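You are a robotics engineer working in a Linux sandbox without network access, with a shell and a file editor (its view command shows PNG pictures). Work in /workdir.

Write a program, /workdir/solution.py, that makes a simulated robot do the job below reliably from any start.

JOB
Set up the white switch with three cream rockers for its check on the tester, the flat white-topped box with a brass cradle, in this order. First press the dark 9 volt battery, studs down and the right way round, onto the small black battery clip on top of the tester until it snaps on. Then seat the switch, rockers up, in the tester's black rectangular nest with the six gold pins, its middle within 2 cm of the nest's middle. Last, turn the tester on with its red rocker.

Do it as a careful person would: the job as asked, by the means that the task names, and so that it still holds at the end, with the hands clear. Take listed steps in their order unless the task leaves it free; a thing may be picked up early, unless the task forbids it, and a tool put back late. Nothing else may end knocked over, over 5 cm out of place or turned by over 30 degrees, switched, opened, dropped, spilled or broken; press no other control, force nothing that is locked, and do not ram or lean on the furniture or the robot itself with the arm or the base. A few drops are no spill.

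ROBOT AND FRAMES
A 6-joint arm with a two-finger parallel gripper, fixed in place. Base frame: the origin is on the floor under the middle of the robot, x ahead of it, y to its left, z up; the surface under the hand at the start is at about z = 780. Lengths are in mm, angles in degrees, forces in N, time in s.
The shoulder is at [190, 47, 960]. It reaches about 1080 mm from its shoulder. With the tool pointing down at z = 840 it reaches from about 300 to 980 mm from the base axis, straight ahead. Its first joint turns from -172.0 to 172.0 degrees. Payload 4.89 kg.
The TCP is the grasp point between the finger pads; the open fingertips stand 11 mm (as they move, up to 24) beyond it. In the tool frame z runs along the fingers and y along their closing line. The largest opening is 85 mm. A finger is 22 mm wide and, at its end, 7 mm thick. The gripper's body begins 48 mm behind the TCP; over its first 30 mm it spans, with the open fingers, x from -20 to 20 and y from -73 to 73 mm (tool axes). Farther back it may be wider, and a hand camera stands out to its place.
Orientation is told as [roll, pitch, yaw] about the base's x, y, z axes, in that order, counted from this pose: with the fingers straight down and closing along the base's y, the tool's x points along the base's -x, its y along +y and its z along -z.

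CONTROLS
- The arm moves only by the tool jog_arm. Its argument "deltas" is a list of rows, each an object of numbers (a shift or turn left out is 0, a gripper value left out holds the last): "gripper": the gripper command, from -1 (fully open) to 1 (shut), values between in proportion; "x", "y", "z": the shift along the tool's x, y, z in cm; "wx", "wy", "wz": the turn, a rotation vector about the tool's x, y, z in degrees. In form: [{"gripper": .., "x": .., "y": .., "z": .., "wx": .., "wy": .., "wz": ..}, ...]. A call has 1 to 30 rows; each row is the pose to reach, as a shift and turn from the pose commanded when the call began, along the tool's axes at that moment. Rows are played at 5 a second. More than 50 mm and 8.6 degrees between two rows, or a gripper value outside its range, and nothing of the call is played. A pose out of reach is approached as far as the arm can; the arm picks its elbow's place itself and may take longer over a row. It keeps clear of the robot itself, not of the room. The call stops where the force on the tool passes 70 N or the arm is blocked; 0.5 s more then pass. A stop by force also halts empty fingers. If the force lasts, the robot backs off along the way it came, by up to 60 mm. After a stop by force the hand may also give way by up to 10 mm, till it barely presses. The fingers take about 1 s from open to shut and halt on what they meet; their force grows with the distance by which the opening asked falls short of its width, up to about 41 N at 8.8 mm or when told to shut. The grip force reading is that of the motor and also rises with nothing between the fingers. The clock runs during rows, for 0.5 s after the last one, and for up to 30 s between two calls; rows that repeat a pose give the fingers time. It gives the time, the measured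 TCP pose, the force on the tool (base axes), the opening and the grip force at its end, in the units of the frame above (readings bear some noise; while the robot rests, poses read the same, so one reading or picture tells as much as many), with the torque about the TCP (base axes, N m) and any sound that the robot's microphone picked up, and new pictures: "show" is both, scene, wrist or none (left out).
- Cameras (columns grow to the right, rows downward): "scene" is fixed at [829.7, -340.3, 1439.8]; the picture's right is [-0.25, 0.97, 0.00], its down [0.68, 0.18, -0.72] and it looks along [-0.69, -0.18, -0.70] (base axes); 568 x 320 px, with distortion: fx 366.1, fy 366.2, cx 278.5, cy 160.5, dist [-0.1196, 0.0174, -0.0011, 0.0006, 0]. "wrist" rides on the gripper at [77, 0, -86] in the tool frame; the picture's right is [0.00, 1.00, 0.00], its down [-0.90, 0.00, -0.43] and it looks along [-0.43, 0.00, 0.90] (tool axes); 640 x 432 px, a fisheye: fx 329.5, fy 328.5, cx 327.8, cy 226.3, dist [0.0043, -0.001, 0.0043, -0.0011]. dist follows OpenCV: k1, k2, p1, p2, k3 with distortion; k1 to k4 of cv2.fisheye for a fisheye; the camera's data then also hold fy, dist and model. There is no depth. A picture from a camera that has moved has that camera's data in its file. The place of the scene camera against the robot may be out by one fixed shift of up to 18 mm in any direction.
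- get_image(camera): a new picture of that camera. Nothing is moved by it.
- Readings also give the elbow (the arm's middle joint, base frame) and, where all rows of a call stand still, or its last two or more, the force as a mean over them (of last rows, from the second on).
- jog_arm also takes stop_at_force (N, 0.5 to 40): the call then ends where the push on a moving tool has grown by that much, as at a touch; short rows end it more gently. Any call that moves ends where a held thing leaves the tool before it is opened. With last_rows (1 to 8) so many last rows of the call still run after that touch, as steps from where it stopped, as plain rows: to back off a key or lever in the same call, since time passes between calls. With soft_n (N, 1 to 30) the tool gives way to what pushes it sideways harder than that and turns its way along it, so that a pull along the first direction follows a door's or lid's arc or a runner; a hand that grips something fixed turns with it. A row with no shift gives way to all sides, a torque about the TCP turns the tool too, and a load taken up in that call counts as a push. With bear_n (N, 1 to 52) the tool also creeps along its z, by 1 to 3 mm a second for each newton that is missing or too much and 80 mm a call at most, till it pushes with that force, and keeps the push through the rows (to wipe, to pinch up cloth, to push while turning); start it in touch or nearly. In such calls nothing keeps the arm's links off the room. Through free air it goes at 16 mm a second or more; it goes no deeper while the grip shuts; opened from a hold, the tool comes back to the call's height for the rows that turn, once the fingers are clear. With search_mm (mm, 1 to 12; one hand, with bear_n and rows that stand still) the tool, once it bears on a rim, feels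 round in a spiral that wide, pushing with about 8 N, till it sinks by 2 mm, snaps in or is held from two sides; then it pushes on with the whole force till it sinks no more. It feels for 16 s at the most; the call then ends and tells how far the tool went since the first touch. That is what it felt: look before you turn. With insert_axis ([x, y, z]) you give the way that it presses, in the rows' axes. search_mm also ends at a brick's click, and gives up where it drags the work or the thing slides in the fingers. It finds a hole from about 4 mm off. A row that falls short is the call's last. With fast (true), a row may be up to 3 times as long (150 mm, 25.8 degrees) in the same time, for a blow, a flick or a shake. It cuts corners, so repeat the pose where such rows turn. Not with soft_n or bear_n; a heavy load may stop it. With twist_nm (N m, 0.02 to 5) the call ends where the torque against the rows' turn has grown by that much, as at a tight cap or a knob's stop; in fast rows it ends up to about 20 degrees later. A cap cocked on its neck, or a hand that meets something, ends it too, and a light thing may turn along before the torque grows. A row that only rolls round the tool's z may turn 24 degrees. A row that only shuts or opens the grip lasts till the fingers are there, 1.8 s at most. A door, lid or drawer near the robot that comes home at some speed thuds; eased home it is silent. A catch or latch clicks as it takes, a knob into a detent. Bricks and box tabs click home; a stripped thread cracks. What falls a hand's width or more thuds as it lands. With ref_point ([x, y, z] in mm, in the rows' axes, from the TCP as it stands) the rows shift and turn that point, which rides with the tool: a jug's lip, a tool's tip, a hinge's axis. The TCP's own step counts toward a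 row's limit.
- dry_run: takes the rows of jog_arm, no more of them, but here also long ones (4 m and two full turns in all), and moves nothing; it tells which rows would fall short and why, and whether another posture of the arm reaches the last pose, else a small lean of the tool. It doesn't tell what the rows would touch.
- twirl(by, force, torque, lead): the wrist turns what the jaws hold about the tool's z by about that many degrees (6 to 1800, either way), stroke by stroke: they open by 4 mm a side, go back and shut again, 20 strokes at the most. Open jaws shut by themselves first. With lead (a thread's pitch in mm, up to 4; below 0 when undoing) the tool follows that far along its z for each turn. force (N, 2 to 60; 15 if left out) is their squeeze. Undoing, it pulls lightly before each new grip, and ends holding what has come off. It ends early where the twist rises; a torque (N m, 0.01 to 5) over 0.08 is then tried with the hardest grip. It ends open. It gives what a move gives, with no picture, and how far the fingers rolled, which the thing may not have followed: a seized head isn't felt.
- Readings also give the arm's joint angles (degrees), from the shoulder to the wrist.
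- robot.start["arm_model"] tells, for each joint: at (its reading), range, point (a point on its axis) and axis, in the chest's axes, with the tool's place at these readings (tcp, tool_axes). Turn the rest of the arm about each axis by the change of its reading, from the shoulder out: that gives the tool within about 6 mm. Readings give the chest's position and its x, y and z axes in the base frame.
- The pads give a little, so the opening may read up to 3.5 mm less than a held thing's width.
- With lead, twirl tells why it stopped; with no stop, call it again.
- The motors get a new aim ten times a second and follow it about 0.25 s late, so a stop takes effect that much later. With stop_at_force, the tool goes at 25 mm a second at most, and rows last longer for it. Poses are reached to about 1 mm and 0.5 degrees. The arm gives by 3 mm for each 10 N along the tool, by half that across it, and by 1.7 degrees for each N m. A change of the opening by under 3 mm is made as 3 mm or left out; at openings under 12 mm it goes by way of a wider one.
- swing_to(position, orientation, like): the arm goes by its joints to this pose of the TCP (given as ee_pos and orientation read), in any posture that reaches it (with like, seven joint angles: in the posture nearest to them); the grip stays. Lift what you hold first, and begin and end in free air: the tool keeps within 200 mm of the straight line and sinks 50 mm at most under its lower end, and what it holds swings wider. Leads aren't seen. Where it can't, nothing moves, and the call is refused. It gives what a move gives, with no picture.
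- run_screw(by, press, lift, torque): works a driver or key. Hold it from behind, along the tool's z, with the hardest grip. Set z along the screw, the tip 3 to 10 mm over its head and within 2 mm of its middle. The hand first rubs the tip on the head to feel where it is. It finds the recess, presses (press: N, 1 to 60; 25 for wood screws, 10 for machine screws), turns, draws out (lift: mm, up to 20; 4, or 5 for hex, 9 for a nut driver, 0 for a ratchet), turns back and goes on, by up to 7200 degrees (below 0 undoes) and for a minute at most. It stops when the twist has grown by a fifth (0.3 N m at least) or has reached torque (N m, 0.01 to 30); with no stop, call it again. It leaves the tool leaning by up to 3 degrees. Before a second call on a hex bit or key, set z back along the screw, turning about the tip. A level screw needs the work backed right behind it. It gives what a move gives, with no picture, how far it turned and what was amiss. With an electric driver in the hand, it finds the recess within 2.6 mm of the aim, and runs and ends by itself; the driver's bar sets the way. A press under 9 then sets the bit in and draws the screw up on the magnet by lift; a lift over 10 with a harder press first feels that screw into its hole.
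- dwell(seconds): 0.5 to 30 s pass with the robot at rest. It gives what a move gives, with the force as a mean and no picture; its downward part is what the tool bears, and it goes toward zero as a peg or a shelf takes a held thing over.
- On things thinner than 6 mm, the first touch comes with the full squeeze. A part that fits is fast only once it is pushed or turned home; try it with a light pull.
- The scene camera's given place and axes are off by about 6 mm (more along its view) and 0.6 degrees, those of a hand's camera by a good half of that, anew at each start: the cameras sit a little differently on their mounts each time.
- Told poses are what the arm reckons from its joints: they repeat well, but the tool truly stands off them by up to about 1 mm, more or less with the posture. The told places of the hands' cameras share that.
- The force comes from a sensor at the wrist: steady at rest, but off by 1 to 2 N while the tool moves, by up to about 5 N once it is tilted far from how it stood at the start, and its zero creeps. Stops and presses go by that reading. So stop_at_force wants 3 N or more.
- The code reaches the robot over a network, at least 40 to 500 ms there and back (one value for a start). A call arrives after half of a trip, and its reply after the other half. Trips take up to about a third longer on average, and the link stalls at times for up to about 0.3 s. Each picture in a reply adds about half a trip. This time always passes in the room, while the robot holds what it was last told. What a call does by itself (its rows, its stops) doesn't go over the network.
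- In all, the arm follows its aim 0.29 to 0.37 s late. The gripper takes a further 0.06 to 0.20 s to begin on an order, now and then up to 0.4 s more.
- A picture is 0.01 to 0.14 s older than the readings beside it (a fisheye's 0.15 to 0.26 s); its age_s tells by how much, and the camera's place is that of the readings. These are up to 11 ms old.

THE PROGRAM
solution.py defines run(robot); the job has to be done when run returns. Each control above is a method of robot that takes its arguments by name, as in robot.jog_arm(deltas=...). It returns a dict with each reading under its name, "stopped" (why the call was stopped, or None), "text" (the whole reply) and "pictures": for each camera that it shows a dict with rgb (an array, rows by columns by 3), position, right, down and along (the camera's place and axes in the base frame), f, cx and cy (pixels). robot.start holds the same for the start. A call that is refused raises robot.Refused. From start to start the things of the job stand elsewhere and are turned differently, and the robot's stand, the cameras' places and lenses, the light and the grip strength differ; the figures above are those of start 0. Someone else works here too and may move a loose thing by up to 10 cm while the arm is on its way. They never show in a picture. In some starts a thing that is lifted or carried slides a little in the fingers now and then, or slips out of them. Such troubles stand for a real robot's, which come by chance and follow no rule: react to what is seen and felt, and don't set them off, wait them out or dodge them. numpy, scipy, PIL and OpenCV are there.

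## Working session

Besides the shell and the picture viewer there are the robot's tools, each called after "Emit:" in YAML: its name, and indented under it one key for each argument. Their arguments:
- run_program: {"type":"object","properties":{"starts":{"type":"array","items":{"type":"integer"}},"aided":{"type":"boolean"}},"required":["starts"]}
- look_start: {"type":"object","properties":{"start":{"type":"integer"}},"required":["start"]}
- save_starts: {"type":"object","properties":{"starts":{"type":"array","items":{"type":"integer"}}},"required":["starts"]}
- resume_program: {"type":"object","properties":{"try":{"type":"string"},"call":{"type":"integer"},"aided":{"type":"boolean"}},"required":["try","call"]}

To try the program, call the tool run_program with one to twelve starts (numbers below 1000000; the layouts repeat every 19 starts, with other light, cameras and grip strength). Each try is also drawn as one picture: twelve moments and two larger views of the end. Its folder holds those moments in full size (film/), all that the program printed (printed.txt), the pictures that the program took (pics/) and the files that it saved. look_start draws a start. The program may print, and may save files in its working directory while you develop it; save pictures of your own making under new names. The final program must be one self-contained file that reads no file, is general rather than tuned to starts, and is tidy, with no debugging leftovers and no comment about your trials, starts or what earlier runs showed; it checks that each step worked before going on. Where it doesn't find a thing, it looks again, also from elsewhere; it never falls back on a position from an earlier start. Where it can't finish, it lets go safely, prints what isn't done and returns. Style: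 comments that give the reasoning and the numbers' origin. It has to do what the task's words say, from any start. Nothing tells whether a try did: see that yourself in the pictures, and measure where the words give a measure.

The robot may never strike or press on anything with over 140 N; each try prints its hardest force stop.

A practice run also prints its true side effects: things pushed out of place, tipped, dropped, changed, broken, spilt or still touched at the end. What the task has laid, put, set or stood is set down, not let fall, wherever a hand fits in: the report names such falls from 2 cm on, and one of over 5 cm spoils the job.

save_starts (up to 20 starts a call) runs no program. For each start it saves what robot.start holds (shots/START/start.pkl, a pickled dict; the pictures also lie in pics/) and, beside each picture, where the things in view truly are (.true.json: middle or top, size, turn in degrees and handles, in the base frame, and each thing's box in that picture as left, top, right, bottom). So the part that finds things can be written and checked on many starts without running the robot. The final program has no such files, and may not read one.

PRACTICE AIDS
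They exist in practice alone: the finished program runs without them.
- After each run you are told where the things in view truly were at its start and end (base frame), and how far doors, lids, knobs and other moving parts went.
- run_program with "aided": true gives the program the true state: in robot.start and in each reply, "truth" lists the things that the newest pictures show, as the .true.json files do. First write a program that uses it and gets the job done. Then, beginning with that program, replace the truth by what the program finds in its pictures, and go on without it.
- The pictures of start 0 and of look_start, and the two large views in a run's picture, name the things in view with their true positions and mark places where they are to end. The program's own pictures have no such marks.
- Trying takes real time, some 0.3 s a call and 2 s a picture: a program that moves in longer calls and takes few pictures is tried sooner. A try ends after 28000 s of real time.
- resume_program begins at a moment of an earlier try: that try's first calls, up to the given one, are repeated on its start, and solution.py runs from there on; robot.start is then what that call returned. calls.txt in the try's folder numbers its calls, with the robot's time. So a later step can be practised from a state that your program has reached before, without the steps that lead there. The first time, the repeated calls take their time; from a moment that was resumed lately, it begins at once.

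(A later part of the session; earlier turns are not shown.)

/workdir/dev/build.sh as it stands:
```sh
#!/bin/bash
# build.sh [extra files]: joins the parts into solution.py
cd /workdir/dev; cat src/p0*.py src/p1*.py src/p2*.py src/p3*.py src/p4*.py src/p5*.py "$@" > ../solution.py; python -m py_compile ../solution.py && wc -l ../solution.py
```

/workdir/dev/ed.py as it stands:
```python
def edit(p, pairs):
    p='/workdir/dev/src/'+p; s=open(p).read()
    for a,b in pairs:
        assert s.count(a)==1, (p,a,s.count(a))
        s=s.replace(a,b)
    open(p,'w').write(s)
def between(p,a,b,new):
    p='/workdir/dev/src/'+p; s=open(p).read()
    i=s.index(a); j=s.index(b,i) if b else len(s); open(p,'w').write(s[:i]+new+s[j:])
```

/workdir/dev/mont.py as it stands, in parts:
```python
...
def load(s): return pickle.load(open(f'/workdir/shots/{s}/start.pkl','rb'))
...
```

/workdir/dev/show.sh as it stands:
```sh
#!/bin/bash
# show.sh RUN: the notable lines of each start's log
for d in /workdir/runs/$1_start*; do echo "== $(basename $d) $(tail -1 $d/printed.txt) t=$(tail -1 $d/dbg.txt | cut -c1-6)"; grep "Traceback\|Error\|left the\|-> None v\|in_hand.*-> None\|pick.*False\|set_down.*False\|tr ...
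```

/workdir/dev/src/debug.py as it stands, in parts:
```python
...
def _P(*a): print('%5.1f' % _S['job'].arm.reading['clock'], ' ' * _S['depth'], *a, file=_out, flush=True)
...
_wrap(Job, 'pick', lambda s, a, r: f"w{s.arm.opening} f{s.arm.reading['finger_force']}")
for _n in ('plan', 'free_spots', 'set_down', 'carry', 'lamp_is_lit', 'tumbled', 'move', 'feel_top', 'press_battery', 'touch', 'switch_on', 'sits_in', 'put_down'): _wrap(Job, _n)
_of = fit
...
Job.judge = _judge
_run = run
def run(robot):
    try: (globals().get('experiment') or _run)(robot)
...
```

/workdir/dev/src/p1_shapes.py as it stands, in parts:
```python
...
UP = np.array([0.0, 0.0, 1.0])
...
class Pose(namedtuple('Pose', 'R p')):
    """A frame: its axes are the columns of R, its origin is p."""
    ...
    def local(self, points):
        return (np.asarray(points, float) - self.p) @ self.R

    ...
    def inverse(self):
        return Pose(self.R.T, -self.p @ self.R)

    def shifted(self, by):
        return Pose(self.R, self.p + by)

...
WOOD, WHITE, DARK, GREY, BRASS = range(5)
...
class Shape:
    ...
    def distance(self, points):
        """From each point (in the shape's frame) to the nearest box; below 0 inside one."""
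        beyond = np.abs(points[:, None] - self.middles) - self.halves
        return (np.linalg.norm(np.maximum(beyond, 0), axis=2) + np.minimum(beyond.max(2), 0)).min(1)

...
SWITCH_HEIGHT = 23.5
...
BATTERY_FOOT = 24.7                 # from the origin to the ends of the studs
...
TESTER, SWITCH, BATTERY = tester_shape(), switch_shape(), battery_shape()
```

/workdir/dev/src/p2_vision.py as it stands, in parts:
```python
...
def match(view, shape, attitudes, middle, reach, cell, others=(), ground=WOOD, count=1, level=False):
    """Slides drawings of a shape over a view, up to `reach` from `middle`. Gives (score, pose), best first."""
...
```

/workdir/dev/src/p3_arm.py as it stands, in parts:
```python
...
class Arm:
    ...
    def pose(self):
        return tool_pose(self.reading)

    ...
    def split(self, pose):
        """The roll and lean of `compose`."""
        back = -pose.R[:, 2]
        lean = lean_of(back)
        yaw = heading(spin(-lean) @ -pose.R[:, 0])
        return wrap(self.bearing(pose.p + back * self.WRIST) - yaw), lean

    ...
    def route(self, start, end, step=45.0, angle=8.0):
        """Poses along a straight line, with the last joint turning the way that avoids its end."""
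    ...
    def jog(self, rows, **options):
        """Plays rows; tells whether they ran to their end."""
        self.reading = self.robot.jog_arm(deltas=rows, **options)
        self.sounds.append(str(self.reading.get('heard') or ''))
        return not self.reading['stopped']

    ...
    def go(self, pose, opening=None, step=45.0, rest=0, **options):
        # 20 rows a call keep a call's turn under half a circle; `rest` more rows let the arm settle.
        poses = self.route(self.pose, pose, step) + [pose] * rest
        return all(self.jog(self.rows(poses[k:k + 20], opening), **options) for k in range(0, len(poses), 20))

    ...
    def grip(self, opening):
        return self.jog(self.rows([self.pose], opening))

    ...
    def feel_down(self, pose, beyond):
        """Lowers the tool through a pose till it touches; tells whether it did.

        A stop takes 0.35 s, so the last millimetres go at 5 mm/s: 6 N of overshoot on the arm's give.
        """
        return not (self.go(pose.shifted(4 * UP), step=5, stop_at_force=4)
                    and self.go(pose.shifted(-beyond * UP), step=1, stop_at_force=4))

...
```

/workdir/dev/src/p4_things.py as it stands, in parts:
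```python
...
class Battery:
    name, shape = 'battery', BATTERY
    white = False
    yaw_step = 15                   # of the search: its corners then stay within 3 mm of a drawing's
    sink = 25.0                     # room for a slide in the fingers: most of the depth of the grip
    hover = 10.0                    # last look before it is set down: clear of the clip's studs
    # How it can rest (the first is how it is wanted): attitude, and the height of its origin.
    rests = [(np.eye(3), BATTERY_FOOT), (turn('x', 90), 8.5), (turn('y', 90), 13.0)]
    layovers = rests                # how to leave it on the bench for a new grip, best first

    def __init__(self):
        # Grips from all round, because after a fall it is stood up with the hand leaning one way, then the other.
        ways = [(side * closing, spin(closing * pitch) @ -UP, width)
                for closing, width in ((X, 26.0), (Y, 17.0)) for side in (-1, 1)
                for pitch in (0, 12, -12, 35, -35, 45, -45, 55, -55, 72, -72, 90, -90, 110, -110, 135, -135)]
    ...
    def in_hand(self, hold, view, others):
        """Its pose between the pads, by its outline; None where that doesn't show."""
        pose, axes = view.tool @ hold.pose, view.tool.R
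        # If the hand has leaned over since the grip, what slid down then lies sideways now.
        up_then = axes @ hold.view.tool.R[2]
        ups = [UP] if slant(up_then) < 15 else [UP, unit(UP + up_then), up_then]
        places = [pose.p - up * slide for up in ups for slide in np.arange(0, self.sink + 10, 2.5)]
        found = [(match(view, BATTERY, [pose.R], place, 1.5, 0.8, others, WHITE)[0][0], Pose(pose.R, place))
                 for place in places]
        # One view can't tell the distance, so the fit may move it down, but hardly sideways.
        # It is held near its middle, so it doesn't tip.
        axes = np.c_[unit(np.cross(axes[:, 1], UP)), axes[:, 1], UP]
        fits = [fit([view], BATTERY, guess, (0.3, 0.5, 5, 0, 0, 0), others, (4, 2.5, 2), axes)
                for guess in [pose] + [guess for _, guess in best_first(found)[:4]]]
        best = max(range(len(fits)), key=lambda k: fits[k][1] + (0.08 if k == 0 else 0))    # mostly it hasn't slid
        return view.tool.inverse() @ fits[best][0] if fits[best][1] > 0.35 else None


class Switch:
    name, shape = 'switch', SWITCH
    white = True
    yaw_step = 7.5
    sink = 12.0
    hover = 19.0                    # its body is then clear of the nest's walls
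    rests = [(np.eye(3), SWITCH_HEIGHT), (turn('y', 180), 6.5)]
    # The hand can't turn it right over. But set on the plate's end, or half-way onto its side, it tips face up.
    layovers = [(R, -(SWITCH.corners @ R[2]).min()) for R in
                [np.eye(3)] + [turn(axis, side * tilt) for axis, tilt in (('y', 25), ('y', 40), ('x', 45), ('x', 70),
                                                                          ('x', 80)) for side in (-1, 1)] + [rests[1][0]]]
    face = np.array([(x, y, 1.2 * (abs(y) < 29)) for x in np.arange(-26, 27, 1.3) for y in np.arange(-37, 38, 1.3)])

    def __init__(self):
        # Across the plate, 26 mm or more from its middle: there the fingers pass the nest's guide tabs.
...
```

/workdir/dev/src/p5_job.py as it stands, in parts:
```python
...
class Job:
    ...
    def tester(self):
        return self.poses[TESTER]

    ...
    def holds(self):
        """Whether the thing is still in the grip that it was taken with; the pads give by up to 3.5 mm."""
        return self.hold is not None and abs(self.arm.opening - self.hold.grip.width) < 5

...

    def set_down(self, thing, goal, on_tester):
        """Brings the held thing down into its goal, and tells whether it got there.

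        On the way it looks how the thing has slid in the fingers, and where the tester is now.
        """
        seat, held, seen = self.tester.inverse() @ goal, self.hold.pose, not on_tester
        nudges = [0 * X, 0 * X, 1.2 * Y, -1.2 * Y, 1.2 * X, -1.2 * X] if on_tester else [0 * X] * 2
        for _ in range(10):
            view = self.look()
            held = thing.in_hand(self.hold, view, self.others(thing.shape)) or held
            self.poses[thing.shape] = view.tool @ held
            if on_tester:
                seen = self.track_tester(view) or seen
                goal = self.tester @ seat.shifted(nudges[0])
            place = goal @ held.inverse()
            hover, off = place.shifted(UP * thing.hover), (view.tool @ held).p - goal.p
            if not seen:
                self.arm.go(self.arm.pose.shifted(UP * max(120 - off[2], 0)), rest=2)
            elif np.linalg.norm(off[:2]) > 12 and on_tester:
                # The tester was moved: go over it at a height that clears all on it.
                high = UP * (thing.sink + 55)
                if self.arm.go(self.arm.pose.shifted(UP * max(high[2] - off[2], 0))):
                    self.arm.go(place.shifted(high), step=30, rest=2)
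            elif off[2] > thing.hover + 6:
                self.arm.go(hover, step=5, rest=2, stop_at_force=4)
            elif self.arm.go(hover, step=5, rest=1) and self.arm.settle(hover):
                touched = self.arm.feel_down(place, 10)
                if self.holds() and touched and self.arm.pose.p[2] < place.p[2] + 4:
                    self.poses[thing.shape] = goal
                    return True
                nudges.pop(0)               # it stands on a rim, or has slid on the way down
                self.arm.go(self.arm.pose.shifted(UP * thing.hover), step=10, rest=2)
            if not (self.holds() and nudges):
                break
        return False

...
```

```bash
cd /workdir/dev; python - <<'E'
import glob,json,pickle,numpy as np
for d in sorted(glob.glob('/workdir/runs/01[345]_start*')):
    n=d.split('start')[1]
    T={}
    for f in glob.glob(f'/workdir/shots/{n}/pics/*.true.json'):
        for t in json.load(open(f))['things']: T[t['name']]=t
    fh=open(d+'/views.pkl','rb'); out=[]; last={k:np.array(T[k]['centre']) for k in ('9 volt battery','white triple switch','continuity tester') if k in T}
    try:
        while 1:
            L=pickle.load(fh)
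            for v in (L if isinstance(L,list) else [L]):
                for k,t in v['truth'].items():
                    if t is None: continue
                    c=np.array(t['centre'])
                    if k in last and np.linalg.norm(c-last[k])>4 and c[2]<811 and last[k][2]<811: out.append('%s@%.0f %s'%(k[-7:],v['reading']['clock'],(c-last[k])))
                    last[k]=c
    except EOFError: pass
    print(d.split('/')[-1],out)
E
```

```text
013_start1 []
014_start0 []
014_start11 []
014_start2 []
014_start5 [' switch@142 [-2. 14.  0.]']
014_start8 []Traceback (most recent call last):
  File "<stdin>", line 7, in <module>
FileNotFoundError: [Errno 2] No such file or directory: '/workdir/runs/014_start9/views.pkl'
```

```bash
cd /workdir/dev; cat > moved.py <<'E'
import glob,json,pickle,sys,os,numpy as np
for d in sorted(glob.glob(f'/workdir/runs/{sys.argv[1]}_start*')):
    n=int(d.split('start')[1])%19
    if not os.path.exists(d+'/views.pkl'): continue
    T={}
    for f in glob.glob(f'/workdir/shots/{n}/pics/*.true.json'):
        for t in json.load(open(f))['things']: T[t['name']]=t
    fh=open(d+'/views.pkl','rb'); out=[]; last={k:np.array(T[k]['centre']) for k in ('9 volt battery','white triple switch','continuity tester') if k in T}
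    try:
        while 1:
            L=pickle.load(fh)
            for v in (L if isinstance(L,list) else [L]):
                for k,t in v['truth'].items():
                    if t is None: continue
                    c=np.array(t['centre'])
                    if k in last and np.linalg.norm(c-last[k])>4 and c[2]<811 and last[k][2]<811: out.append('%s@%.0f %s'%(k[-7:],v['reading']['clock'],(c-last[k])))
                    last[k]=c
    except EOFError: pass
    print(d.split('/')[-1],out)
E
python moved.py 015
```

```text
015_start10 []
015_start12 []
015_start13 []
015_start3 [' switch@268 [  0.  -1. -18.]']
015_start4 []
015_start6 []
015_start7 []
015_start9 []
```

```bash
cd /workdir/dev; cat ed.py; python - <<'E'
from ed import *
edit('p5_job.py', [
("""        nudges = [0 * X, 0 * X, 1.2 * Y, -1.2 * Y, 1.2 * X, -1.2 * X] if on_tester else [0 * X] * 2
        for _ in range(10):""", """        for _ in range(9):"""),
("goal = self.tester @ seat.shifted(nudges[0])", "goal = self.tester @ seat"),
("""                touched = self.arm.feel_down(place, 10)
                if self.holds() and touched and self.arm.pose.p[2] < place.p[2] + 4:
                    self.poses[thing.shape] = goal
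                    return True
                nudges.pop(0)               # it stands on a rim, or has slid on the way down
                self.arm.go(self.arm.pose.shifted(UP * thing.hover), step=10, rest=2)
            if not (self.holds() and nudges):
                break
""", """                if self.land(place, thing.rims if on_tester else 0):
                    self.poses[thing.shape] = goal
                    return True
                self.arm.go(self.arm.pose.shifted(UP * thing.hover), step=10, rest=2)   # it may have slid
            if not self.holds():
                break
"""),
("""    def set_down(self, thing, goal, on_tester):""", """    def land(self, place, rims):
        \"\"\"Lowers the held thing, feeling its way off so many rims; tells whether it stands with the tool at `place`.\"\"\"
        touched = self.arm.feel_down(place, 10)
        for _ in range(rims):
            if touched and self.holds() and self.arm.pose.p[2] > place.p[2] + 3:
                self.arm.jog([{}] * 3, bear_n=6, search_mm=3)
        return touched and self.holds() and self.arm.pose.p[2] < place.p[2] + 4

    def set_down(self, thing, goal, on_tester):"""),
])
edit('p4_things.py', [
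("""    # How it can rest (the first""", """    rims = 0                        # the clip is open all round
    # How it can rest (the first"""),
("""    rests = [(np.eye(3), SWITCH_HEIGHT)""", """    rims = 2                        # its body, and then the fingers, pass the nest's walls with only 1 mm of play
    rests = [(np.eye(3), SWITCH_HEIGHT)"""),
("""        found = [(match(view, BATTERY, [pose.R], place, 1.5, 0.8, others, WHITE)[0][0], Pose(pose.R, place))
                 for place in places]
""", """        # The dark clip behind it suggests slides that would take it into the tester.
        guesses = [Pose(pose.R, place) for place in places
                   if all(other.distance(frame.local([place - UP * BATTERY_FOOT]))[0] > -2 for other, frame in others)]
        found = [(match(view, BATTERY, [guess.R], guess.p, 1.5, 0.8, others, WHITE)[0][0], guess) for guess in guesses]
"""),
])
E
grep -n "def withdraw" -A25 src/p5_job.py
```

```text
def edit(p, pairs):
    p='/workdir/dev/src/'+p; s=open(p).read()
    for a,b in pairs:
        assert s.count(a)==1, (p,a,s.count(a))
        s=s.replace(a,b)
    open(p,'w').write(s)
def between(p,a,b,new):
    p='/workdir/dev/src/'+p; s=open(p).read()
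    i=s.index(a); j=s.index(b,i) if b else len(s); open(p,'w').write(s[:i]+new+s[j:])
549:    def withdraw(self):
550-        self.put_down()
551-        self.rise()
552-        self.look_at(self.tester.p if TESTER in self.poses else [*self.home.p[:2], TABLE], 220, self.roll(160))
553-
554-
555-def run(robot):
556-    job = Job(robot)
557-    steps = [('find the tester', job.find_tester), ('snap the battery onto the clip', job.fit_battery),
558-             ('seat the switch in the nest', job.seat_switch), ('turn the tester on', job.switch_on)]
559-    try:
560-        while steps:
561-            steps[0][1]()
562-            print('Done:', steps.pop(0)[0])
563-    except (Unfinished, robot.Refused) as trouble:
564-        print(f'Stopped: {trouble}. Not done:', '; '.join(name for name, _ in steps))
565-    job.withdraw()
```

```bash
cd /workdir/dev; python - <<'E'
from ed import *
between('p5_job.py', "def run(robot):", None, '''def attempt(action):
    """Tells whether an action came to its end. No trouble may end the program with the hand on something."""
    try:
        action()
        return True
    except Exception as trouble:
        print('Trouble:', trouble)
        return False


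def run(robot):
    job = Job(robot)
    steps = [('find the tester', job.find_tester), ('snap the battery onto the clip', job.fit_battery),
             ('seat the switch in the nest', job.seat_switch), ('turn the tester on', job.switch_on)]
    for number, (name, step) in enumerate(steps):
        # A step gets a second go, with an empty hand and fresh looks.
        if not (attempt(step) or (attempt(job.withdraw) and attempt(step))):
            print('Not done:', '; '.join(name for name, _ in steps[number:]))
            break
        print('Done:', name)
    attempt(job.withdraw)
''')
edit('debug.py', [("_run = run\n", """def attempt(action):
    try: action(); return True
    except Exception as t: _P(_tb.format_exc()); print('Trouble:', t); return False
_run = run
"""), ("'set_down', 'carry',", "'set_down', 'land', 'carry',")])
E
python - <<'E'
import glob,json,collections,numpy as np
H=collections.defaultdict(float)
for n in range(19):
    T=[]
    for f in glob.glob(f'/workdir/shots/{n}/pics/*.true.json'): T+=json.load(open(f))['things']
    for t in T:
        z=t.get('top_z') or (t.get('foot_top_z') or [0,0])[1]
        H[t['name']]=max(H[t['name']],z)
    g={t['name']:t for t in T}
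    print(n,[ (k[:7],g[k]['centre'][:2],g[k]['yaw']) for k in ('continuity tester','9 volt battery','white triple switch') if k in g])
print(sorted([(v,k) for k,v in H.items()])[::-1][:15])
E
```

```text
0 [('continu', [385.0, -480.0], -140.0), ('9 volt ', [200.0, -530.0], 180.0), ('white t', [322.0, -699.0], 177.0)]
1 [('continu', [438.0, -589.0], 66.0), ('white t', [396.0, -828.0], 177.0)]
2 [('continu', [598.0, -529.0], -24.0), ('9 volt ', [250.0, -480.0], 180.0), ('white t', [333.0, -751.0], 177.0)]
3 [('continu', [418.0, -580.0], 84.0), ('white t', [433.0, -787.0], 177.0)]
4 [('continu', [470.0, -454.0], 76.0), ('9 volt ', [250.0, -530.0], 180.0), ('white t', [323.0, -675.0], 177.0)]
5 [('continu', [355.0, -557.0], 111.0), ('9 volt ', [200.0, -530.0], 180.0), ('white t', [298.0, -788.0], 177.0)]
6 [('continu', [588.0, -456.0], 124.0), ('9 volt ', [250.0, -530.0], 180.0), ('white t', [295.0, -721.0], 177.0)]
7 [('continu', [526.0, -530.0], 19.0), ('9 volt ', [250.0, -530.0], 180.0), ('white t', [315.0, -729.0], 177.0)]
8 [('continu', [436.0, -534.0], 172.0), ('9 volt ', [200.0, -580.0], 180.0), ('white t', [45.0, -740.0], 177.0)]
9 [('continu', [603.0, -512.0], 107.0), ('9 volt ', [250.0, -580.0], 180.0), ('white t', [229.0, -652.0], 177.0)]
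10 [('continu', [483.0, -526.0], -110.0), ('9 volt ', [250.0, -580.0], 180.0), ('white t', [122.0, -664.0], 177.0)]
11 [('continu', [334.0, -516.0], -103.0), ('9 volt ', [200.0, -580.0], 180.0), ('white t', [425.0, -887.0], 177.0)]
12 [('continu', [419.0, -442.0], 141.0), ('9 volt ', [200.0, -480.0], 180.0), ('white t', [58.0, -567.0], 177.0)]
13 [('continu', [478.0, -496.0], 154.0), ('9 volt ', [250.0, -580.0], 180.0), ('white t', [380.0, -792.0], 177.0)]
14 [('continu', [562.0, -439.0], -153.0), ('9 volt ', [200.0, -480.0], 180.0), ('white t', [338.0, -732.0], 177.0)]
15 [('continu', [528.0, -455.0], 54.0), ('9 volt ', [300.0, -530.0], 180.0), ('white t', [369.0, -734.0], 177.0)]
16 [('continu', [521.0, -470.0], 47.0), ('9 volt ', [250.0, -530.0], 180.0), ('white t', [117.0, -742.0], 177.0)]
17 [('continu', [512.0, -423.0], -110.0), ('9 volt ', [200.0, -480.0], 180.0), ('white t', [394.0, -744.0], 177.0)]
18 [('continu', [416.0, -422.0], 156.0), ('9 volt ', [250.0, -530.0], 180.0), ('white t', [372.0, -675.0], 177.0)]
[(840.0, 'continuity tester'), (827.0, '9 volt battery'), (819.0, 'cream surface socket'), (817.0, 'royal blue wire coil'), (816.0, 'white cable'), (815.0, 'royal blue cable'), (814.0, 'black wire coil'), (805.0, 'white triple switch'), (803.0, 'light blue cable'), (798.0, 'orange combination pliers'), (797.0, 'dark red cable'), (797.0, 'clear-handled screwdriver'), (796.0, 'dark red wire coil'), (785.0, 'dark blue cable'), (785.0, 'blue insulation offcut')]
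```

```bash
cd /workdir/dev; cat > e2.py <<'E'


import random as _r
_r.seed(_time.time())
_left = {'battery': 1, 'switch': 1}
_oc = Job.carry
def _carry(self, goal, height):
    name = 'battery' if self.hold.grip.width < 40 or abs(self.hold.grip.width - 46.5) < .1 else 'switch'
    if _left[name] > 0:
        _left[name] -= 1
        lifted, arrived = (pose.shifted(UP * (height - pose.p[2])) @ self.hold.pose.inverse() for pose in (self.arm.pose @ self.hold.pose, goal))
        if not (self.arm.go(lifted, step=20) and self.holds()): return False
        path = self.arm.route(lifted, arrived, step=5)
        near = [p for p in path if TESTER.distance(self.tester.local([np.r_[(p @ self.hold.pose).p[:2], 810]]))[0] < (8 if name == 'battery' else 25)]
        where = _r.choice(near[:max(1, len(near) * 3 // 4)] or path)
        if not (self.arm.go(where, step=30) and self.holds()): return False
        _P('INJECT drop', name, 'at', self.tester.local((where @ self.hold.pose).p))
        self.arm.grip(self.hold.grip.width + 14); self.arm.jog([{}] * 2); self.arm.grip(0)
        return False
    return _oc(self, goal, height)
Job.carry = _carry
E
sed -i 's/free_spots\\|SHORT/free_spots\\|INJECT\\|SHORT/' show.sh; ./build.sh src/debug.py e2.py
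```

```text
1476 ../solution.py
```

Emit:
run_program:
  starts: [14,15,16,17,18,1]
  aided: true

```text
start 14: the program ran to its end; ended at 380 s after 211 calls; force stops 0; side effects: none; picture: runs/018_start14/film.png
truly, at the start (base frame, mm): continuity tester middle [562.0, -439.0, 810.0], turned -153.0 degrees; white triple switch middle [338.0, -732.0, 792.0], turned 177.0 degrees; tester nest top [628.0, -413.0, 816.0], turned -153.0 degrees; tester power switch middle [466.0, -435.0, 819.0], turned to -7.0 degrees (shut -7.0, open 7.0); 9 volt battery middle [200.0, -480.0, 803.0], turned 180.0 degrees; clear-handled screwdriver middle [145.0, -734.0, 788.0], turned -73.0 degrees; short red wire middle [-66.0, -595.0, 782.0], turned 154.0 degrees; single-stripped white lead middle [187.0, -715.0, 782.0], turned 102.0 degrees; orange combination pliers middle [-95.0, -663.0, 789.0], turned -69.0 degrees; single-stripped blue lead middle [170.0, -762.0, 782.0], turned 89.0 degrees; pliers handle middle [-125.0, -653.0, 789.0], turned to 0.0 degrees (shut 0.0, open 30.0); half-stripped blue wire middle [139.0, -796.0, 782.0], turned 94.0 degrees; short red wire middle [-54.0, -750.0, 782.0], turned 63.0 degrees; short red wire middle [-14.0, -784.0, 781.0], turned -149.0 degrees; white switch third rocker middle [339.0, -713.0, 804.0], turned to 7.0 degrees (shut -7.0, open 7.0); blue insulation offcut middle [-48.0, -775.0, 782.0], turned 40.0 degrees
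truly, at the end (base frame, mm): continuity tester middle [563.0, -438.0, 810.0], turned -153.0 degrees; white triple switch middle [628.0, -412.0, 828.0], turned 27.0 degrees; tester nest top [628.0, -412.0, 816.0], turned -153.0 degrees; tester power switch middle [466.0, -434.0, 819.0], turned to 7.0 degrees (shut -7.0, open 7.0); white switch second rocker middle [628.0, -412.0, 840.0], turned to -7.0 degrees (shut -7.0, open 7.0); white switch first rocker middle [620.0, -395.0, 840.0], turned to -7.0 degrees (shut -7.0, open 7.0); white switch third rocker middle [637.0, -429.0, 840.0], turned to 7.0 degrees (shut -7.0, open 7.0); 9 volt battery middle [504.0, -514.0, 841.0], turned -155.0 degrees; cream surface socket middle [508.0, -699.0, 800.0], turned -174.0 degrees; tall blue housing middle [835.0, -615.0, 812.0], turned 166.0 degrees
truly, parts that move: tester power switch turns from -7 (shut) to 7 (open) degrees: -7 at the start, -7 to 7 on the way, 7 at the end; pliers handle turns from 0 (shut) to 30 (open) degrees: 0 at the start, 0 to 0 on the way, 0 at the end; white switch third rocker turns from -7 (shut) to 7 (open) degrees: 7 at the start, 6.7 to 7 on the way, 7 at the end; white switch second rocker turns from -7 (shut) to 7 (open) degrees: 7 at the start, -7 to 7 on the way, -7 at the end; white switch first rocker turns from -7 (shut) to 7 (open) degrees: -7 at the start, -7 to -6.8 on the way, -7 at the end; neutral terminal screw turns from 0 (shut) to 540 (open) degrees: 0 at the start, 0 to 0 on the way, 0 at the end; feed terminal screw turns from 0 (shut) to 540 (open) degrees: 0 at the start, 0 to 0 on the way, 0 at the end; sprung contact pin slides from 0 (shut) to 2 (open) mm: -0 at the start, -0 to -0 on the way, -0 at the end
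Done: find the tester
Done: snap the battery onto the clip
Done: seat the switch in the nest
Done: turn the tester on

start 15: the program ran to its end; ended at 390 s after 205 calls; force stops 0; side effects: triple switch tipped; picture: runs/018_start15/film.png
truly, at the start (base frame, mm): continuity tester middle [528.0, -455.0, 810.0], turned 54.0 degrees; white triple switch middle [369.0, -734.0, 792.0], turned 177.0 degrees; tester nest top [481.0, -508.0, 816.0], turned 54.0 degrees; tester power switch middle [615.0, -414.0, 819.0], turned to -7.0 degrees (shut -7.0, open 7.0); 9 volt battery middle [300.0, -530.0, 803.0], turned 180.0 degrees
truly, at the end (base frame, mm): continuity tester middle [528.0, -455.0, 810.0], turned 55.0 degrees; white triple switch middle [363.0, -592.0, 799.0], turned -161.0 degrees; tester nest top [481.0, -508.0, 816.0], turned 55.0 degrees; tester power switch middle [615.0, -414.0, 819.0], turned to -7.0 degrees (shut -7.0, open 7.0); 9 volt battery middle [545.0, -360.0, 841.0], turned 55.0 degrees; white switch third rocker middle [366.0, -571.0, 806.0], turned to 7.0 degrees (shut -7.0, open 7.0); white switch second rocker middle [372.0, -590.0, 806.0], turned to 7.0 degrees (shut -7.0, open 7.0); white switch first rocker middle [378.0, -608.0, 806.0], turned to -7.0 degrees (shut -7.0, open 7.0); cream surface socket middle [608.0, -749.0, 800.0], turned -174.0 degrees
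truly, parts that move: tester power switch turns from -7 (shut) to 7 (open) degrees: -7 at the start, -7 to -7 on the way, -7 at the end; white switch third rocker turns from -7 (shut) to 7 (open) degrees: 7 at the start, 6.8 to 7 on the way, 7 at the end; white switch second rocker turns from -7 (shut) to 7 (open) degrees: 7 at the start, 6.9 to 7 on the way, 7 at the end; white switch first rocker turns from -7 (shut) to 7 (open) degrees: -7 at the start, -7 to -6.7 on the way, -7 at the end; pliers handle turns from 0 (shut) to 30 (open) degrees: 0 at the start, 0 to 0 on the way, 0 at the end; sprung contact pin slides from 0 (shut) to 2 (open) mm: -0 at the start, -0 to -0 on the way, -0 at the end; white switch second return screw turns from 0 (shut) to 540 (open) degrees: 0 at the start, 0 to 0 on the way, 0 at the end; white switch first return screw turns from 0 (shut) to 540 (open) degrees: 0 at the start, 0 to 0 on the way, 0 at the end
Done: find the tester
Done: snap the battery onto the clip
Trouble: the switch lies where the hand cannot take it
Trouble: the switch lies where the hand cannot take it
Not done: seat the switch in the nest; turn the tester on

start 16: the program ran to its end; ended at 435 s after 224 calls; force stops 0; side effects: none; picture: runs/018_start16/film.png
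truly, at the start (base frame, mm): continuity tester middle [521.0, -470.0, 810.0], turned 47.0 degrees; white triple switch middle [117.0, -742.0, 792.0], turned 177.0 degrees; tester nest top [468.0, -516.0, 816.0], turned 47.0 degrees; tester power switch middle [613.0, -440.0, 819.0], turned to -7.0 degrees (shut -7.0, open 7.0); white switch third rocker middle [118.0, -723.0, 804.0], turned to 7.0 degrees (shut -7.0, open 7.0); 9 volt battery middle [250.0, -530.0, 803.0], turned 180.0 degrees; white switch second rocker middle [117.0, -742.0, 804.0], turned to 7.0 degrees (shut -7.0, open 7.0); short red wire middle [-16.0, -645.0, 782.0], turned 154.0 degrees; white switch first rocker middle [116.0, -761.0, 804.0], turned to -7.0 degrees (shut -7.0, open 7.0); orange combination pliers middle [-45.0, -713.0, 789.0], turned -69.0 degrees; clear-handled screwdriver middle [195.0, -784.0, 788.0], turned -73.0 degrees; pliers handle middle [-75.0, -703.0, 789.0], turned to 0.0 degrees (shut 0.0, open 30.0); single-stripped white lead middle [237.0, -765.0, 782.0], turned 102.0 degrees; short red wire middle [-4.0, -800.0, 782.0], turned 63.0 degrees; single-stripped blue lead middle [220.0, -812.0, 782.0], turned 89.0 degrees; blue insulation offcut middle [2.0, -825.0, 782.0], turned 40.0 degrees
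truly, at the end (base frame, mm): continuity tester middle [521.0, -470.0, 810.0], turned 47.0 degrees; white triple switch middle [468.0, -516.0, 828.0], turned 48.0 degrees; tester nest top [468.0, -516.0, 816.0], turned 47.0 degrees; tester power switch middle [613.0, -440.0, 819.0], turned to 7.0 degrees (shut -7.0, open 7.0); white switch second rocker middle [468.0, -516.0, 840.0], turned to 7.0 degrees (shut -7.0, open 7.0); white switch third rocker middle [482.0, -530.0, 840.0], turned to 7.0 degrees (shut -7.0, open 7.0); white switch first rocker middle [453.0, -503.0, 840.0], turned to -7.0 degrees (shut -7.0, open 7.0); 9 volt battery middle [550.0, -378.0, 841.0], turned 48.0 degrees; cream surface socket middle [558.0, -749.0, 800.0], turned -174.0 degrees
truly, parts that move: tester power switch turns from -7 (shut) to 7 (open) degrees: -7 at the start, -7 to 7 on the way, 7 at the end; white switch third rocker turns from -7 (shut) to 7 (open) degrees: 7 at the start, 6.9 to 7 on the way, 7 at the end; white switch second rocker turns from -7 (shut) to 7 (open) degrees: 7 at the start, 6.9 to 7 on the way, 7 at the end; white switch first rocker turns from -7 (shut) to 7 (open) degrees: -7 at the start, -7 to -6.8 on the way, -7 at the end; pliers handle turns from 0 (shut) to 30 (open) degrees: 0 at the start, 0 to 0 on the way, 0 at the end; sprung contact pin slides from 0 (shut) to 2 (open) mm: -0 at the start, -0 to -0 on the way, -0 at the end; earth terminal screw turns from 0 (shut) to 540 (open) degrees: 0 at the start, 0 to 0 on the way, 0 at the end; neutral terminal screw turns from 0 (shut) to 540 (open) degrees: 0 at the start, 0 to 0 on the way, 0 at the end
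Done: find the tester
Done: snap the battery onto the clip
Done: seat the switch in the nest
Done: turn the tester on

start 17: the program ran to its end; ended at 354 s after 165 calls; force stops 0; side effects: none; picture: runs/018_start17/film.png
truly, at the start (base frame, mm): continuity tester middle [512.0, -423.0, 810.0], turned -110.0 degrees; white triple switch middle [394.0, -744.0, 792.0], turned 177.0 degrees; tester nest top [543.0, -360.0, 816.0], turned -110.0 degrees; tester power switch middle [438.0, -485.0, 819.0], turned to -7.0 degrees (shut -7.0, open 7.0); 9 volt battery middle [200.0, -480.0, 803.0], turned 180.0 degrees; cream surface socket middle [508.0, -699.0, 800.0], turned -174.0 degrees; white switch third rocker middle [395.0, -725.0, 804.0], turned to 7.0 degrees (shut -7.0, open 7.0); white switch second rocker middle [394.0, -744.0, 804.0], turned to 7.0 degrees (shut -7.0, open 7.0)
truly, at the end (base frame, mm): continuity tester middle [512.0, -423.0, 810.0], turned -110.0 degrees; white triple switch middle [544.0, -360.0, 828.0], turned -110.0 degrees; tester nest top [543.0, -360.0, 816.0], turned -110.0 degrees; tester power switch middle [438.0, -485.0, 819.0], turned to 7.0 degrees (shut -7.0, open 7.0); white switch second rocker middle [544.0, -360.0, 840.0], turned to 7.0 degrees (shut -7.0, open 7.0); white switch third rocker middle [526.0, -353.0, 840.0], turned to 7.0 degrees (shut -7.0, open 7.0); white switch first rocker middle [562.0, -367.0, 840.0], turned to -7.0 degrees (shut -7.0, open 7.0); 9 volt battery middle [520.0, -519.0, 841.0], turned -110.0 degrees; cream surface socket middle [508.0, -699.0, 800.0], turned -174.0 degrees; tall blue housing middle [835.0, -615.0, 812.0], turned 166.0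 degrees
truly, parts that move: tester power switch turns from -7 (shut) to 7 (open) degrees: -7 at the start, -7 to 7 on the way, 7 at the end; white switch third rocker turns from -7 (shut) to 7 (open) degrees: 7 at the start, 7 to 7 on the way, 7 at the end; white switch second rocker turns from -7 (shut) to 7 (open) degrees: 7 at the start, 7 to 7 on the way, 7 at the end; white switch first rocker turns from -7 (shut) to 7 (open) degrees: -7 at the start, -7 to -7 on the way, -7 at the end; earth terminal screw turns from 0 (shut) to 540 (open) degrees: 0 at the start, 0 to 0 on the way, 0 at the end; neutral terminal screw turns from 0 (shut) to 540 (open) degrees: 0 at the start, 0 to 0 on the way, 0 at the end; feed terminal screw turns from 0 (shut) to 540 (open) degrees: 0 at the start, 0 to 0 on the way, 0 at the end; pliers handle turns from 0 (shut) to 30 (open) degrees: 0 at the start, 0 to 0 on the way, 0 at the end
Done: find the tester
Done: snap the battery onto the clip
Done: seat the switch in the nest
Done: turn the tester on

start 18: the program ran to its end; ended at 411 s after 241 calls; force stops 0; side effects: none; picture: runs/018_start18/film.png
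truly, at the start (base frame, mm): continuity tester middle [416.0, -422.0, 810.0], turned 156.0 degrees; white triple switch middle [372.0, -675.0, 792.0], turned 177.0 degrees; tester nest top [477.0, -458.0, 816.0], turned 156.0 degrees; tester power switch middle [359.0, -344.0, 819.0], turned to -7.0 degrees (shut -7.0, open 7.0); short red wire middle [-16.0, -645.0, 782.0], turned 154.0 degrees; orange combination pliers middle [-45.0, -713.0, 789.0], turned -69.0 degrees; pliers handle middle [-75.0, -703.0, 789.0], turned to 0.0 degrees (shut 0.0, open 30.0); clear-handled screwdriver middle [195.0, -784.0, 788.0], turned -73.0 degrees; short red wire middle [-4.0, -800.0, 782.0], turned 63.0 degrees; 9 volt battery middle [250.0, -530.0, 803.0], turned 180.0 degrees; blue insulation offcut middle [2.0, -825.0, 782.0], turned 40.0 degrees; short red wire middle [36.0, -834.0, 781.0], turned -149.0 degrees; light blue cable middle [-109.0, -776.0, 788.0]; single-stripped white lead middle [237.0, -765.0, 782.0], turned 102.0 degrees; grey insulation offcut middle [-18.0, -838.0, 782.0], turned 61.0 degrees; copper snippet middle [4.0, -847.0, 781.0], turned -168.0 degrees
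truly, at the end (base frame, mm): continuity tester middle [416.0, -423.0, 810.0], turned 156.0 degrees; white triple switch middle [477.0, -458.0, 828.0], turned 157.0 degrees; tester nest top [477.0, -458.0, 816.0], turned 156.0 degrees; tester power switch middle [358.0, -346.0, 819.0], turned to 7.0 degrees (shut -7.0, open 7.0); white switch second rocker middle [477.0, -458.0, 840.0], turned to 7.0 degrees (shut -7.0, open 7.0); white switch third rocker middle [485.0, -440.0, 840.0], turned to 7.0 degrees (shut -7.0, open 7.0); white switch first rocker middle [469.0, -476.0, 840.0], turned to -7.0 degrees (shut -7.0, open 7.0); 9 volt battery middle [319.0, -426.0, 841.0], turned 157.0 degrees; cream surface socket middle [558.0, -749.0, 800.0], turned -174.0 degrees
truly, parts that move: tester power switch turns from -7 (shut) to 7 (open) degrees: -7 at the start, -7 to 7 on the way, 7 at the end; pliers handle turns from 0 (shut) to 30 (open) degrees: 0 at the start, 0 to 0 on the way, 0 at the end; white switch third rocker turns from -7 (shut) to 7 (open) degrees: 7 at the start, 7 to 7 on the way, 7 at the end; white switch second rocker turns from -7 (shut) to 7 (open) degrees: 7 at the start, 7 to 7 on the way, 7 at the end; white switch first rocker turns from -7 (shut) to 7 (open) degrees: -7 at the start, -7 to -7 on the way, -7 at the end; live terminal screw turns from 0 (shut) to 540 (open) degrees: 0 at the start, 0 to 0 on the way, 0 at the end; earth terminal screw turns from 0 (shut) to 540 (open) degrees: 0 at the start, 0 to 0 on the way, 0 at the end; neutral terminal screw turns from 0 (shut) to 540 (open) degrees: 0 at the start, 0 to 0 on the way, 0 at the end
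Done: find the tester
Done: snap the battery onto the clip
Done: seat the switch in the nest
Done: turn the tester on

start 1: the program ran to its end; ended at 358 s after 189 calls; force stops 0; side effects: none; picture: runs/018_start1/film.png
truly, at the start (base frame, mm): continuity tester middle [438.0, -589.0, 810.0], turned 66.0 degrees; white triple switch middle [396.0, -828.0, 792.0], turned 177.0 degrees; tester nest top [403.0, -650.0, 816.0], turned 66.0 degrees; tester power switch middle [515.0, -532.0, 819.0], turned to -7.0 degrees (shut -7.0, open 7.0)
truly, at the end (base frame, mm): continuity tester middle [438.0, -589.0, 810.0], turned 66.0 degrees; white triple switch middle [402.0, -650.0, 828.0], turned -114.0 degrees; tester nest top [403.0, -650.0, 816.0], turned 66.0 degrees; tester power switch middle [515.0, -532.0, 819.0], turned to 7.0 degrees (shut -7.0, open 7.0); white switch second rocker middle [402.0, -650.0, 840.0], turned to 7.0 degrees (shut -7.0, open 7.0); white switch first rocker middle [420.0, -658.0, 840.0], turned to -7.0 degrees (shut -7.0, open 7.0); white switch third rocker middle [384.0, -642.0, 840.0], turned to 7.0 degrees (shut -7.0, open 7.0); 9 volt battery middle [436.0, -493.0, 841.0], turned 66.0 degrees; cream surface socket middle [558.0, -799.0, 800.0], turned -174.0 degrees; single-stripped white lead middle [237.0, -815.0, 782.0], turned 102.0 degrees; clear-handled screwdriver middle [195.0, -834.0, 788.0], turned -73.0 degrees; single-stripped blue lead middle [220.0, -862.0, 782.0], turned 89.0 degrees; short green wire middle [361.0, -954.0, 811.0], turned 176.0 degrees; short green wire middle [349.0, -950.0, 806.0], turned 173.0 degrees; short green wire middle [366.0, -959.0, 806.0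], turned 178.0 degrees; short green wire middle [363.0, -963.0, 812.0], turned 170.0 degrees
truly, parts that move: tester power switch turns from -7 (shut) to 7 (open) degrees: -7 at the start, -7 to 7 on the way, 7 at the end; white switch third rocker turns from -7 (shut) to 7 (open) degrees: 7 at the start, 7 to 7 on the way, 7 at the end; white switch second rocker turns from -7 (shut) to 7 (open) degrees: 7 at the start, 7 to 7 on the way, 7 at the end; white switch first rocker turns from -7 (shut) to 7 (open) degrees: -7 at the start, -7 to -7 on the way, -7 at the end; pliers handle turns from 0 (shut) to 30 (open) degrees: 0 at the start, 0 to 0 on the way, 0 at the end; sprung contact pin slides from 0 (shut) to 2 (open) mm: -0 at the start, -0 to -0 on the way, -0 at the end; live terminal screw turns from 0 (shut) to 540 (open) degrees: 0 at the start, 0 to 0 on the way, 0 at the end; earth terminal screw turns from 0 (shut) to 540 (open) degrees: 0 at the start, 0 to 0 on the way, 0 at the end
Done: find the tester
Done: snap the battery onto the clip
Done: seat the switch in the nest
Done: turn the tester on
```

```bash
cd /workdir/dev; ./show.sh 018 170
```

```text
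== 018_start1 Done: turn the tester on t=354.9 
 99.7 INJECT drop battery at [72.3 54. 55. ]
122.0 free_spots [ 376.5 -489.5 788.5] 41.80 -> ([ 310.5 -495.5 780. ],[ 355.5 -450.5 780. ],[ 280.5 -555.5 780. ]) 
282.6 INJECT drop switch at [-96.3 -4.2 62.5]
289.8 jog {} [381.3, -662.8, 899.3] F [0.0, 0.1, -0.7] w 0.0 stopped in row 1: the held thing left the tool
== 018_start14 Done: turn the tester on t=377.3 
 88.2 INJECT drop battery at [115.9 22.1 79. ]
110.7 free_spots [ 436. -534.4 791.1] 41.80 -> ([ 400. -540.4 780. ],[ 430. -600.4 780. ],[ 370. -480.4 780. ]) 
218.3 INJECT drop switch at [110.4 76.1 92.5]
243.2 free_spots [ 506.3 -609.9 788.5] 70.00 -> ([ 380.3 -600.9 780. ],[ 590.3 -600.9 780. ],[ 365.3 -540.9 780. ]) 
268.3 pick switch grip44.0 -> False w85.2 f0.1 
279.8 free_spots [ 506.8 -611.2 791.1] 70.00 -> ([ 380.8 -587.2 780. ],[ 365.8 -647.2 780. ],[ 590.8 -602.2 780. ]) 
302.5 in_hand view41 -> None TRUE [372.0, -647.0, 852.0] y90.0 t71 [800.0, 903.0] 
304.2 in_hand view42 -> None TRUE [372.0, -647.0, 843.0] y90.0 t70 [792.0, 895.0] 
== 018_start15 Not done: seat the switch in the nest; turn the tester on t=386.7 
 80.5 inspect battery [ 30.8 -679.6 804.7] None -> None v10 [5.6s]
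112.4 INJECT drop battery at [54.4 52.8 55. ]
248.8 INJECT drop switch at [-119.2 2.5 62.5]
275.6 free_spots [ 388. -591.2 791. ] 70.00 -> ([ 367. -597.2 780. ],[ 277. -567.2 780. ],[ 427. -627.2 780. ]) 
298.8 in_hand view42 -> None TRUE [367.0, -591.0, 847.0] y-180.0 t70 [796.0, 899.0] 
329.5 free_spots [ 467. -508.8 813.4] 70.00 -> ([ 341. -589.8 780. ],[ 416. -619.8 780. ],[ 326. -424.8 780. ]) 
329.5 Traceback (most recent call last):
372.5 free_spots [ 467.1 -507.1 817.2] 70.00 -> ([ 341.1 -588.1 780. ],[ 416.1 -618.1 780. ],[ 326.1 -438.1 780. ]) 
377.2 pick switch grip44.0 -> False w84.8 f0.0 
386.7 free_spots [ 470.9 -507.3 810.9] 70.00 -> ([ 329.9 -588.3 780. ],[ 389.9 -603.3 780. ],[ 329.9 -423.3 780. ]) 
386.7 Traceback (most recent call last):
== 018_start16 Done: turn the tester on t=430.4 
 86.2 jog {} [-50.1, -654.0, 905.1] F [-0.6, 0.1, 0.2] w 85.3 SHORT
 87.4 jog {} [-50.5, -654.3, 905.3] F [-0.6, -0.1, -0.2] w 85.3 SHORT
 87.4 inspect battery [ -40.6 -661. 804.7] None -> None v10 [5.2s]
 96.5 jog {} [-49.8, -657.8, 918.9] F [-0.3, 0.1, 0.8] w 85.3 SHORT
 97.7 jog {} [-49.8, -657.9, 918.8] F [-0.6, 0.1, 0.5] w 85.3 SHORT
107.5 inspect battery [ -35.5 -764.3 804.7] None -> None v14 [5.4s]
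138.9 INJECT drop battery at [31.7 62.2 55. ]
299.3 INJECT drop switch at [-110.8 19.7 62.5]
327.6 free_spots [ 433.5 -621.5 791.8] 70.00 -> ([ 412.5 -672.5 780. ],[ 367.5 -612.5 780. ],[ 427.5 -732.5 780. ]) 
351.8 in_hand view46 -> None TRUE [432.0, -729.0, 858.0] y135.0 t75 [807.0, 910.0] 
354.1 in_hand view47 -> None TRUE [432.0, -729.0, 844.0] y135.0 t75 [792.0, 896.0] 
== 018_start17 Done: turn the tester on t=350.1 
 84.6 inspect battery [ 947. -628.1 804.7] None -> None v10 [9.0s]
104.1 inspect battery [ 855.3 -576.8 804.7] None -> None v14 [5.8s]
124.9 inspect battery [ 229.5 -641.4 804.7] None -> None v18 [5.1s]
176.3 jog {} [367.2, -499.9, 906.4] F [-0.4, 0.9, -0.6] w 0.0 HEARD thud stopped in row 6: the held thing left the tool
269.4 INJECT drop switch at [22.2 9. 92.5]
== 018_start18 Done: turn the tester on t=407.9 
 97.0 INJECT drop battery at [88.7 50.8 55. ]
118.3 free_spots [ 307.6 -489.5 804.7] 41.80 -> ([ 271.6 -525.5 780. ],[ 331.6 -555.5 780. ],[ 211.6 -495.5 780. ]) 
189.9 free_spots [ 328.8 -555.1 793. ] 41.80 -> ([ 322.8 -561.1 780. ],[ 262.8 -546.1 780. ],[ 277.8 -606.1 780. ]) 
339.6 jog {} [373.3, -648.6, 881.5] F [-0.7, 0.3, 0.3] w 20.3 stopped in row 4: the held thing left the tool
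```

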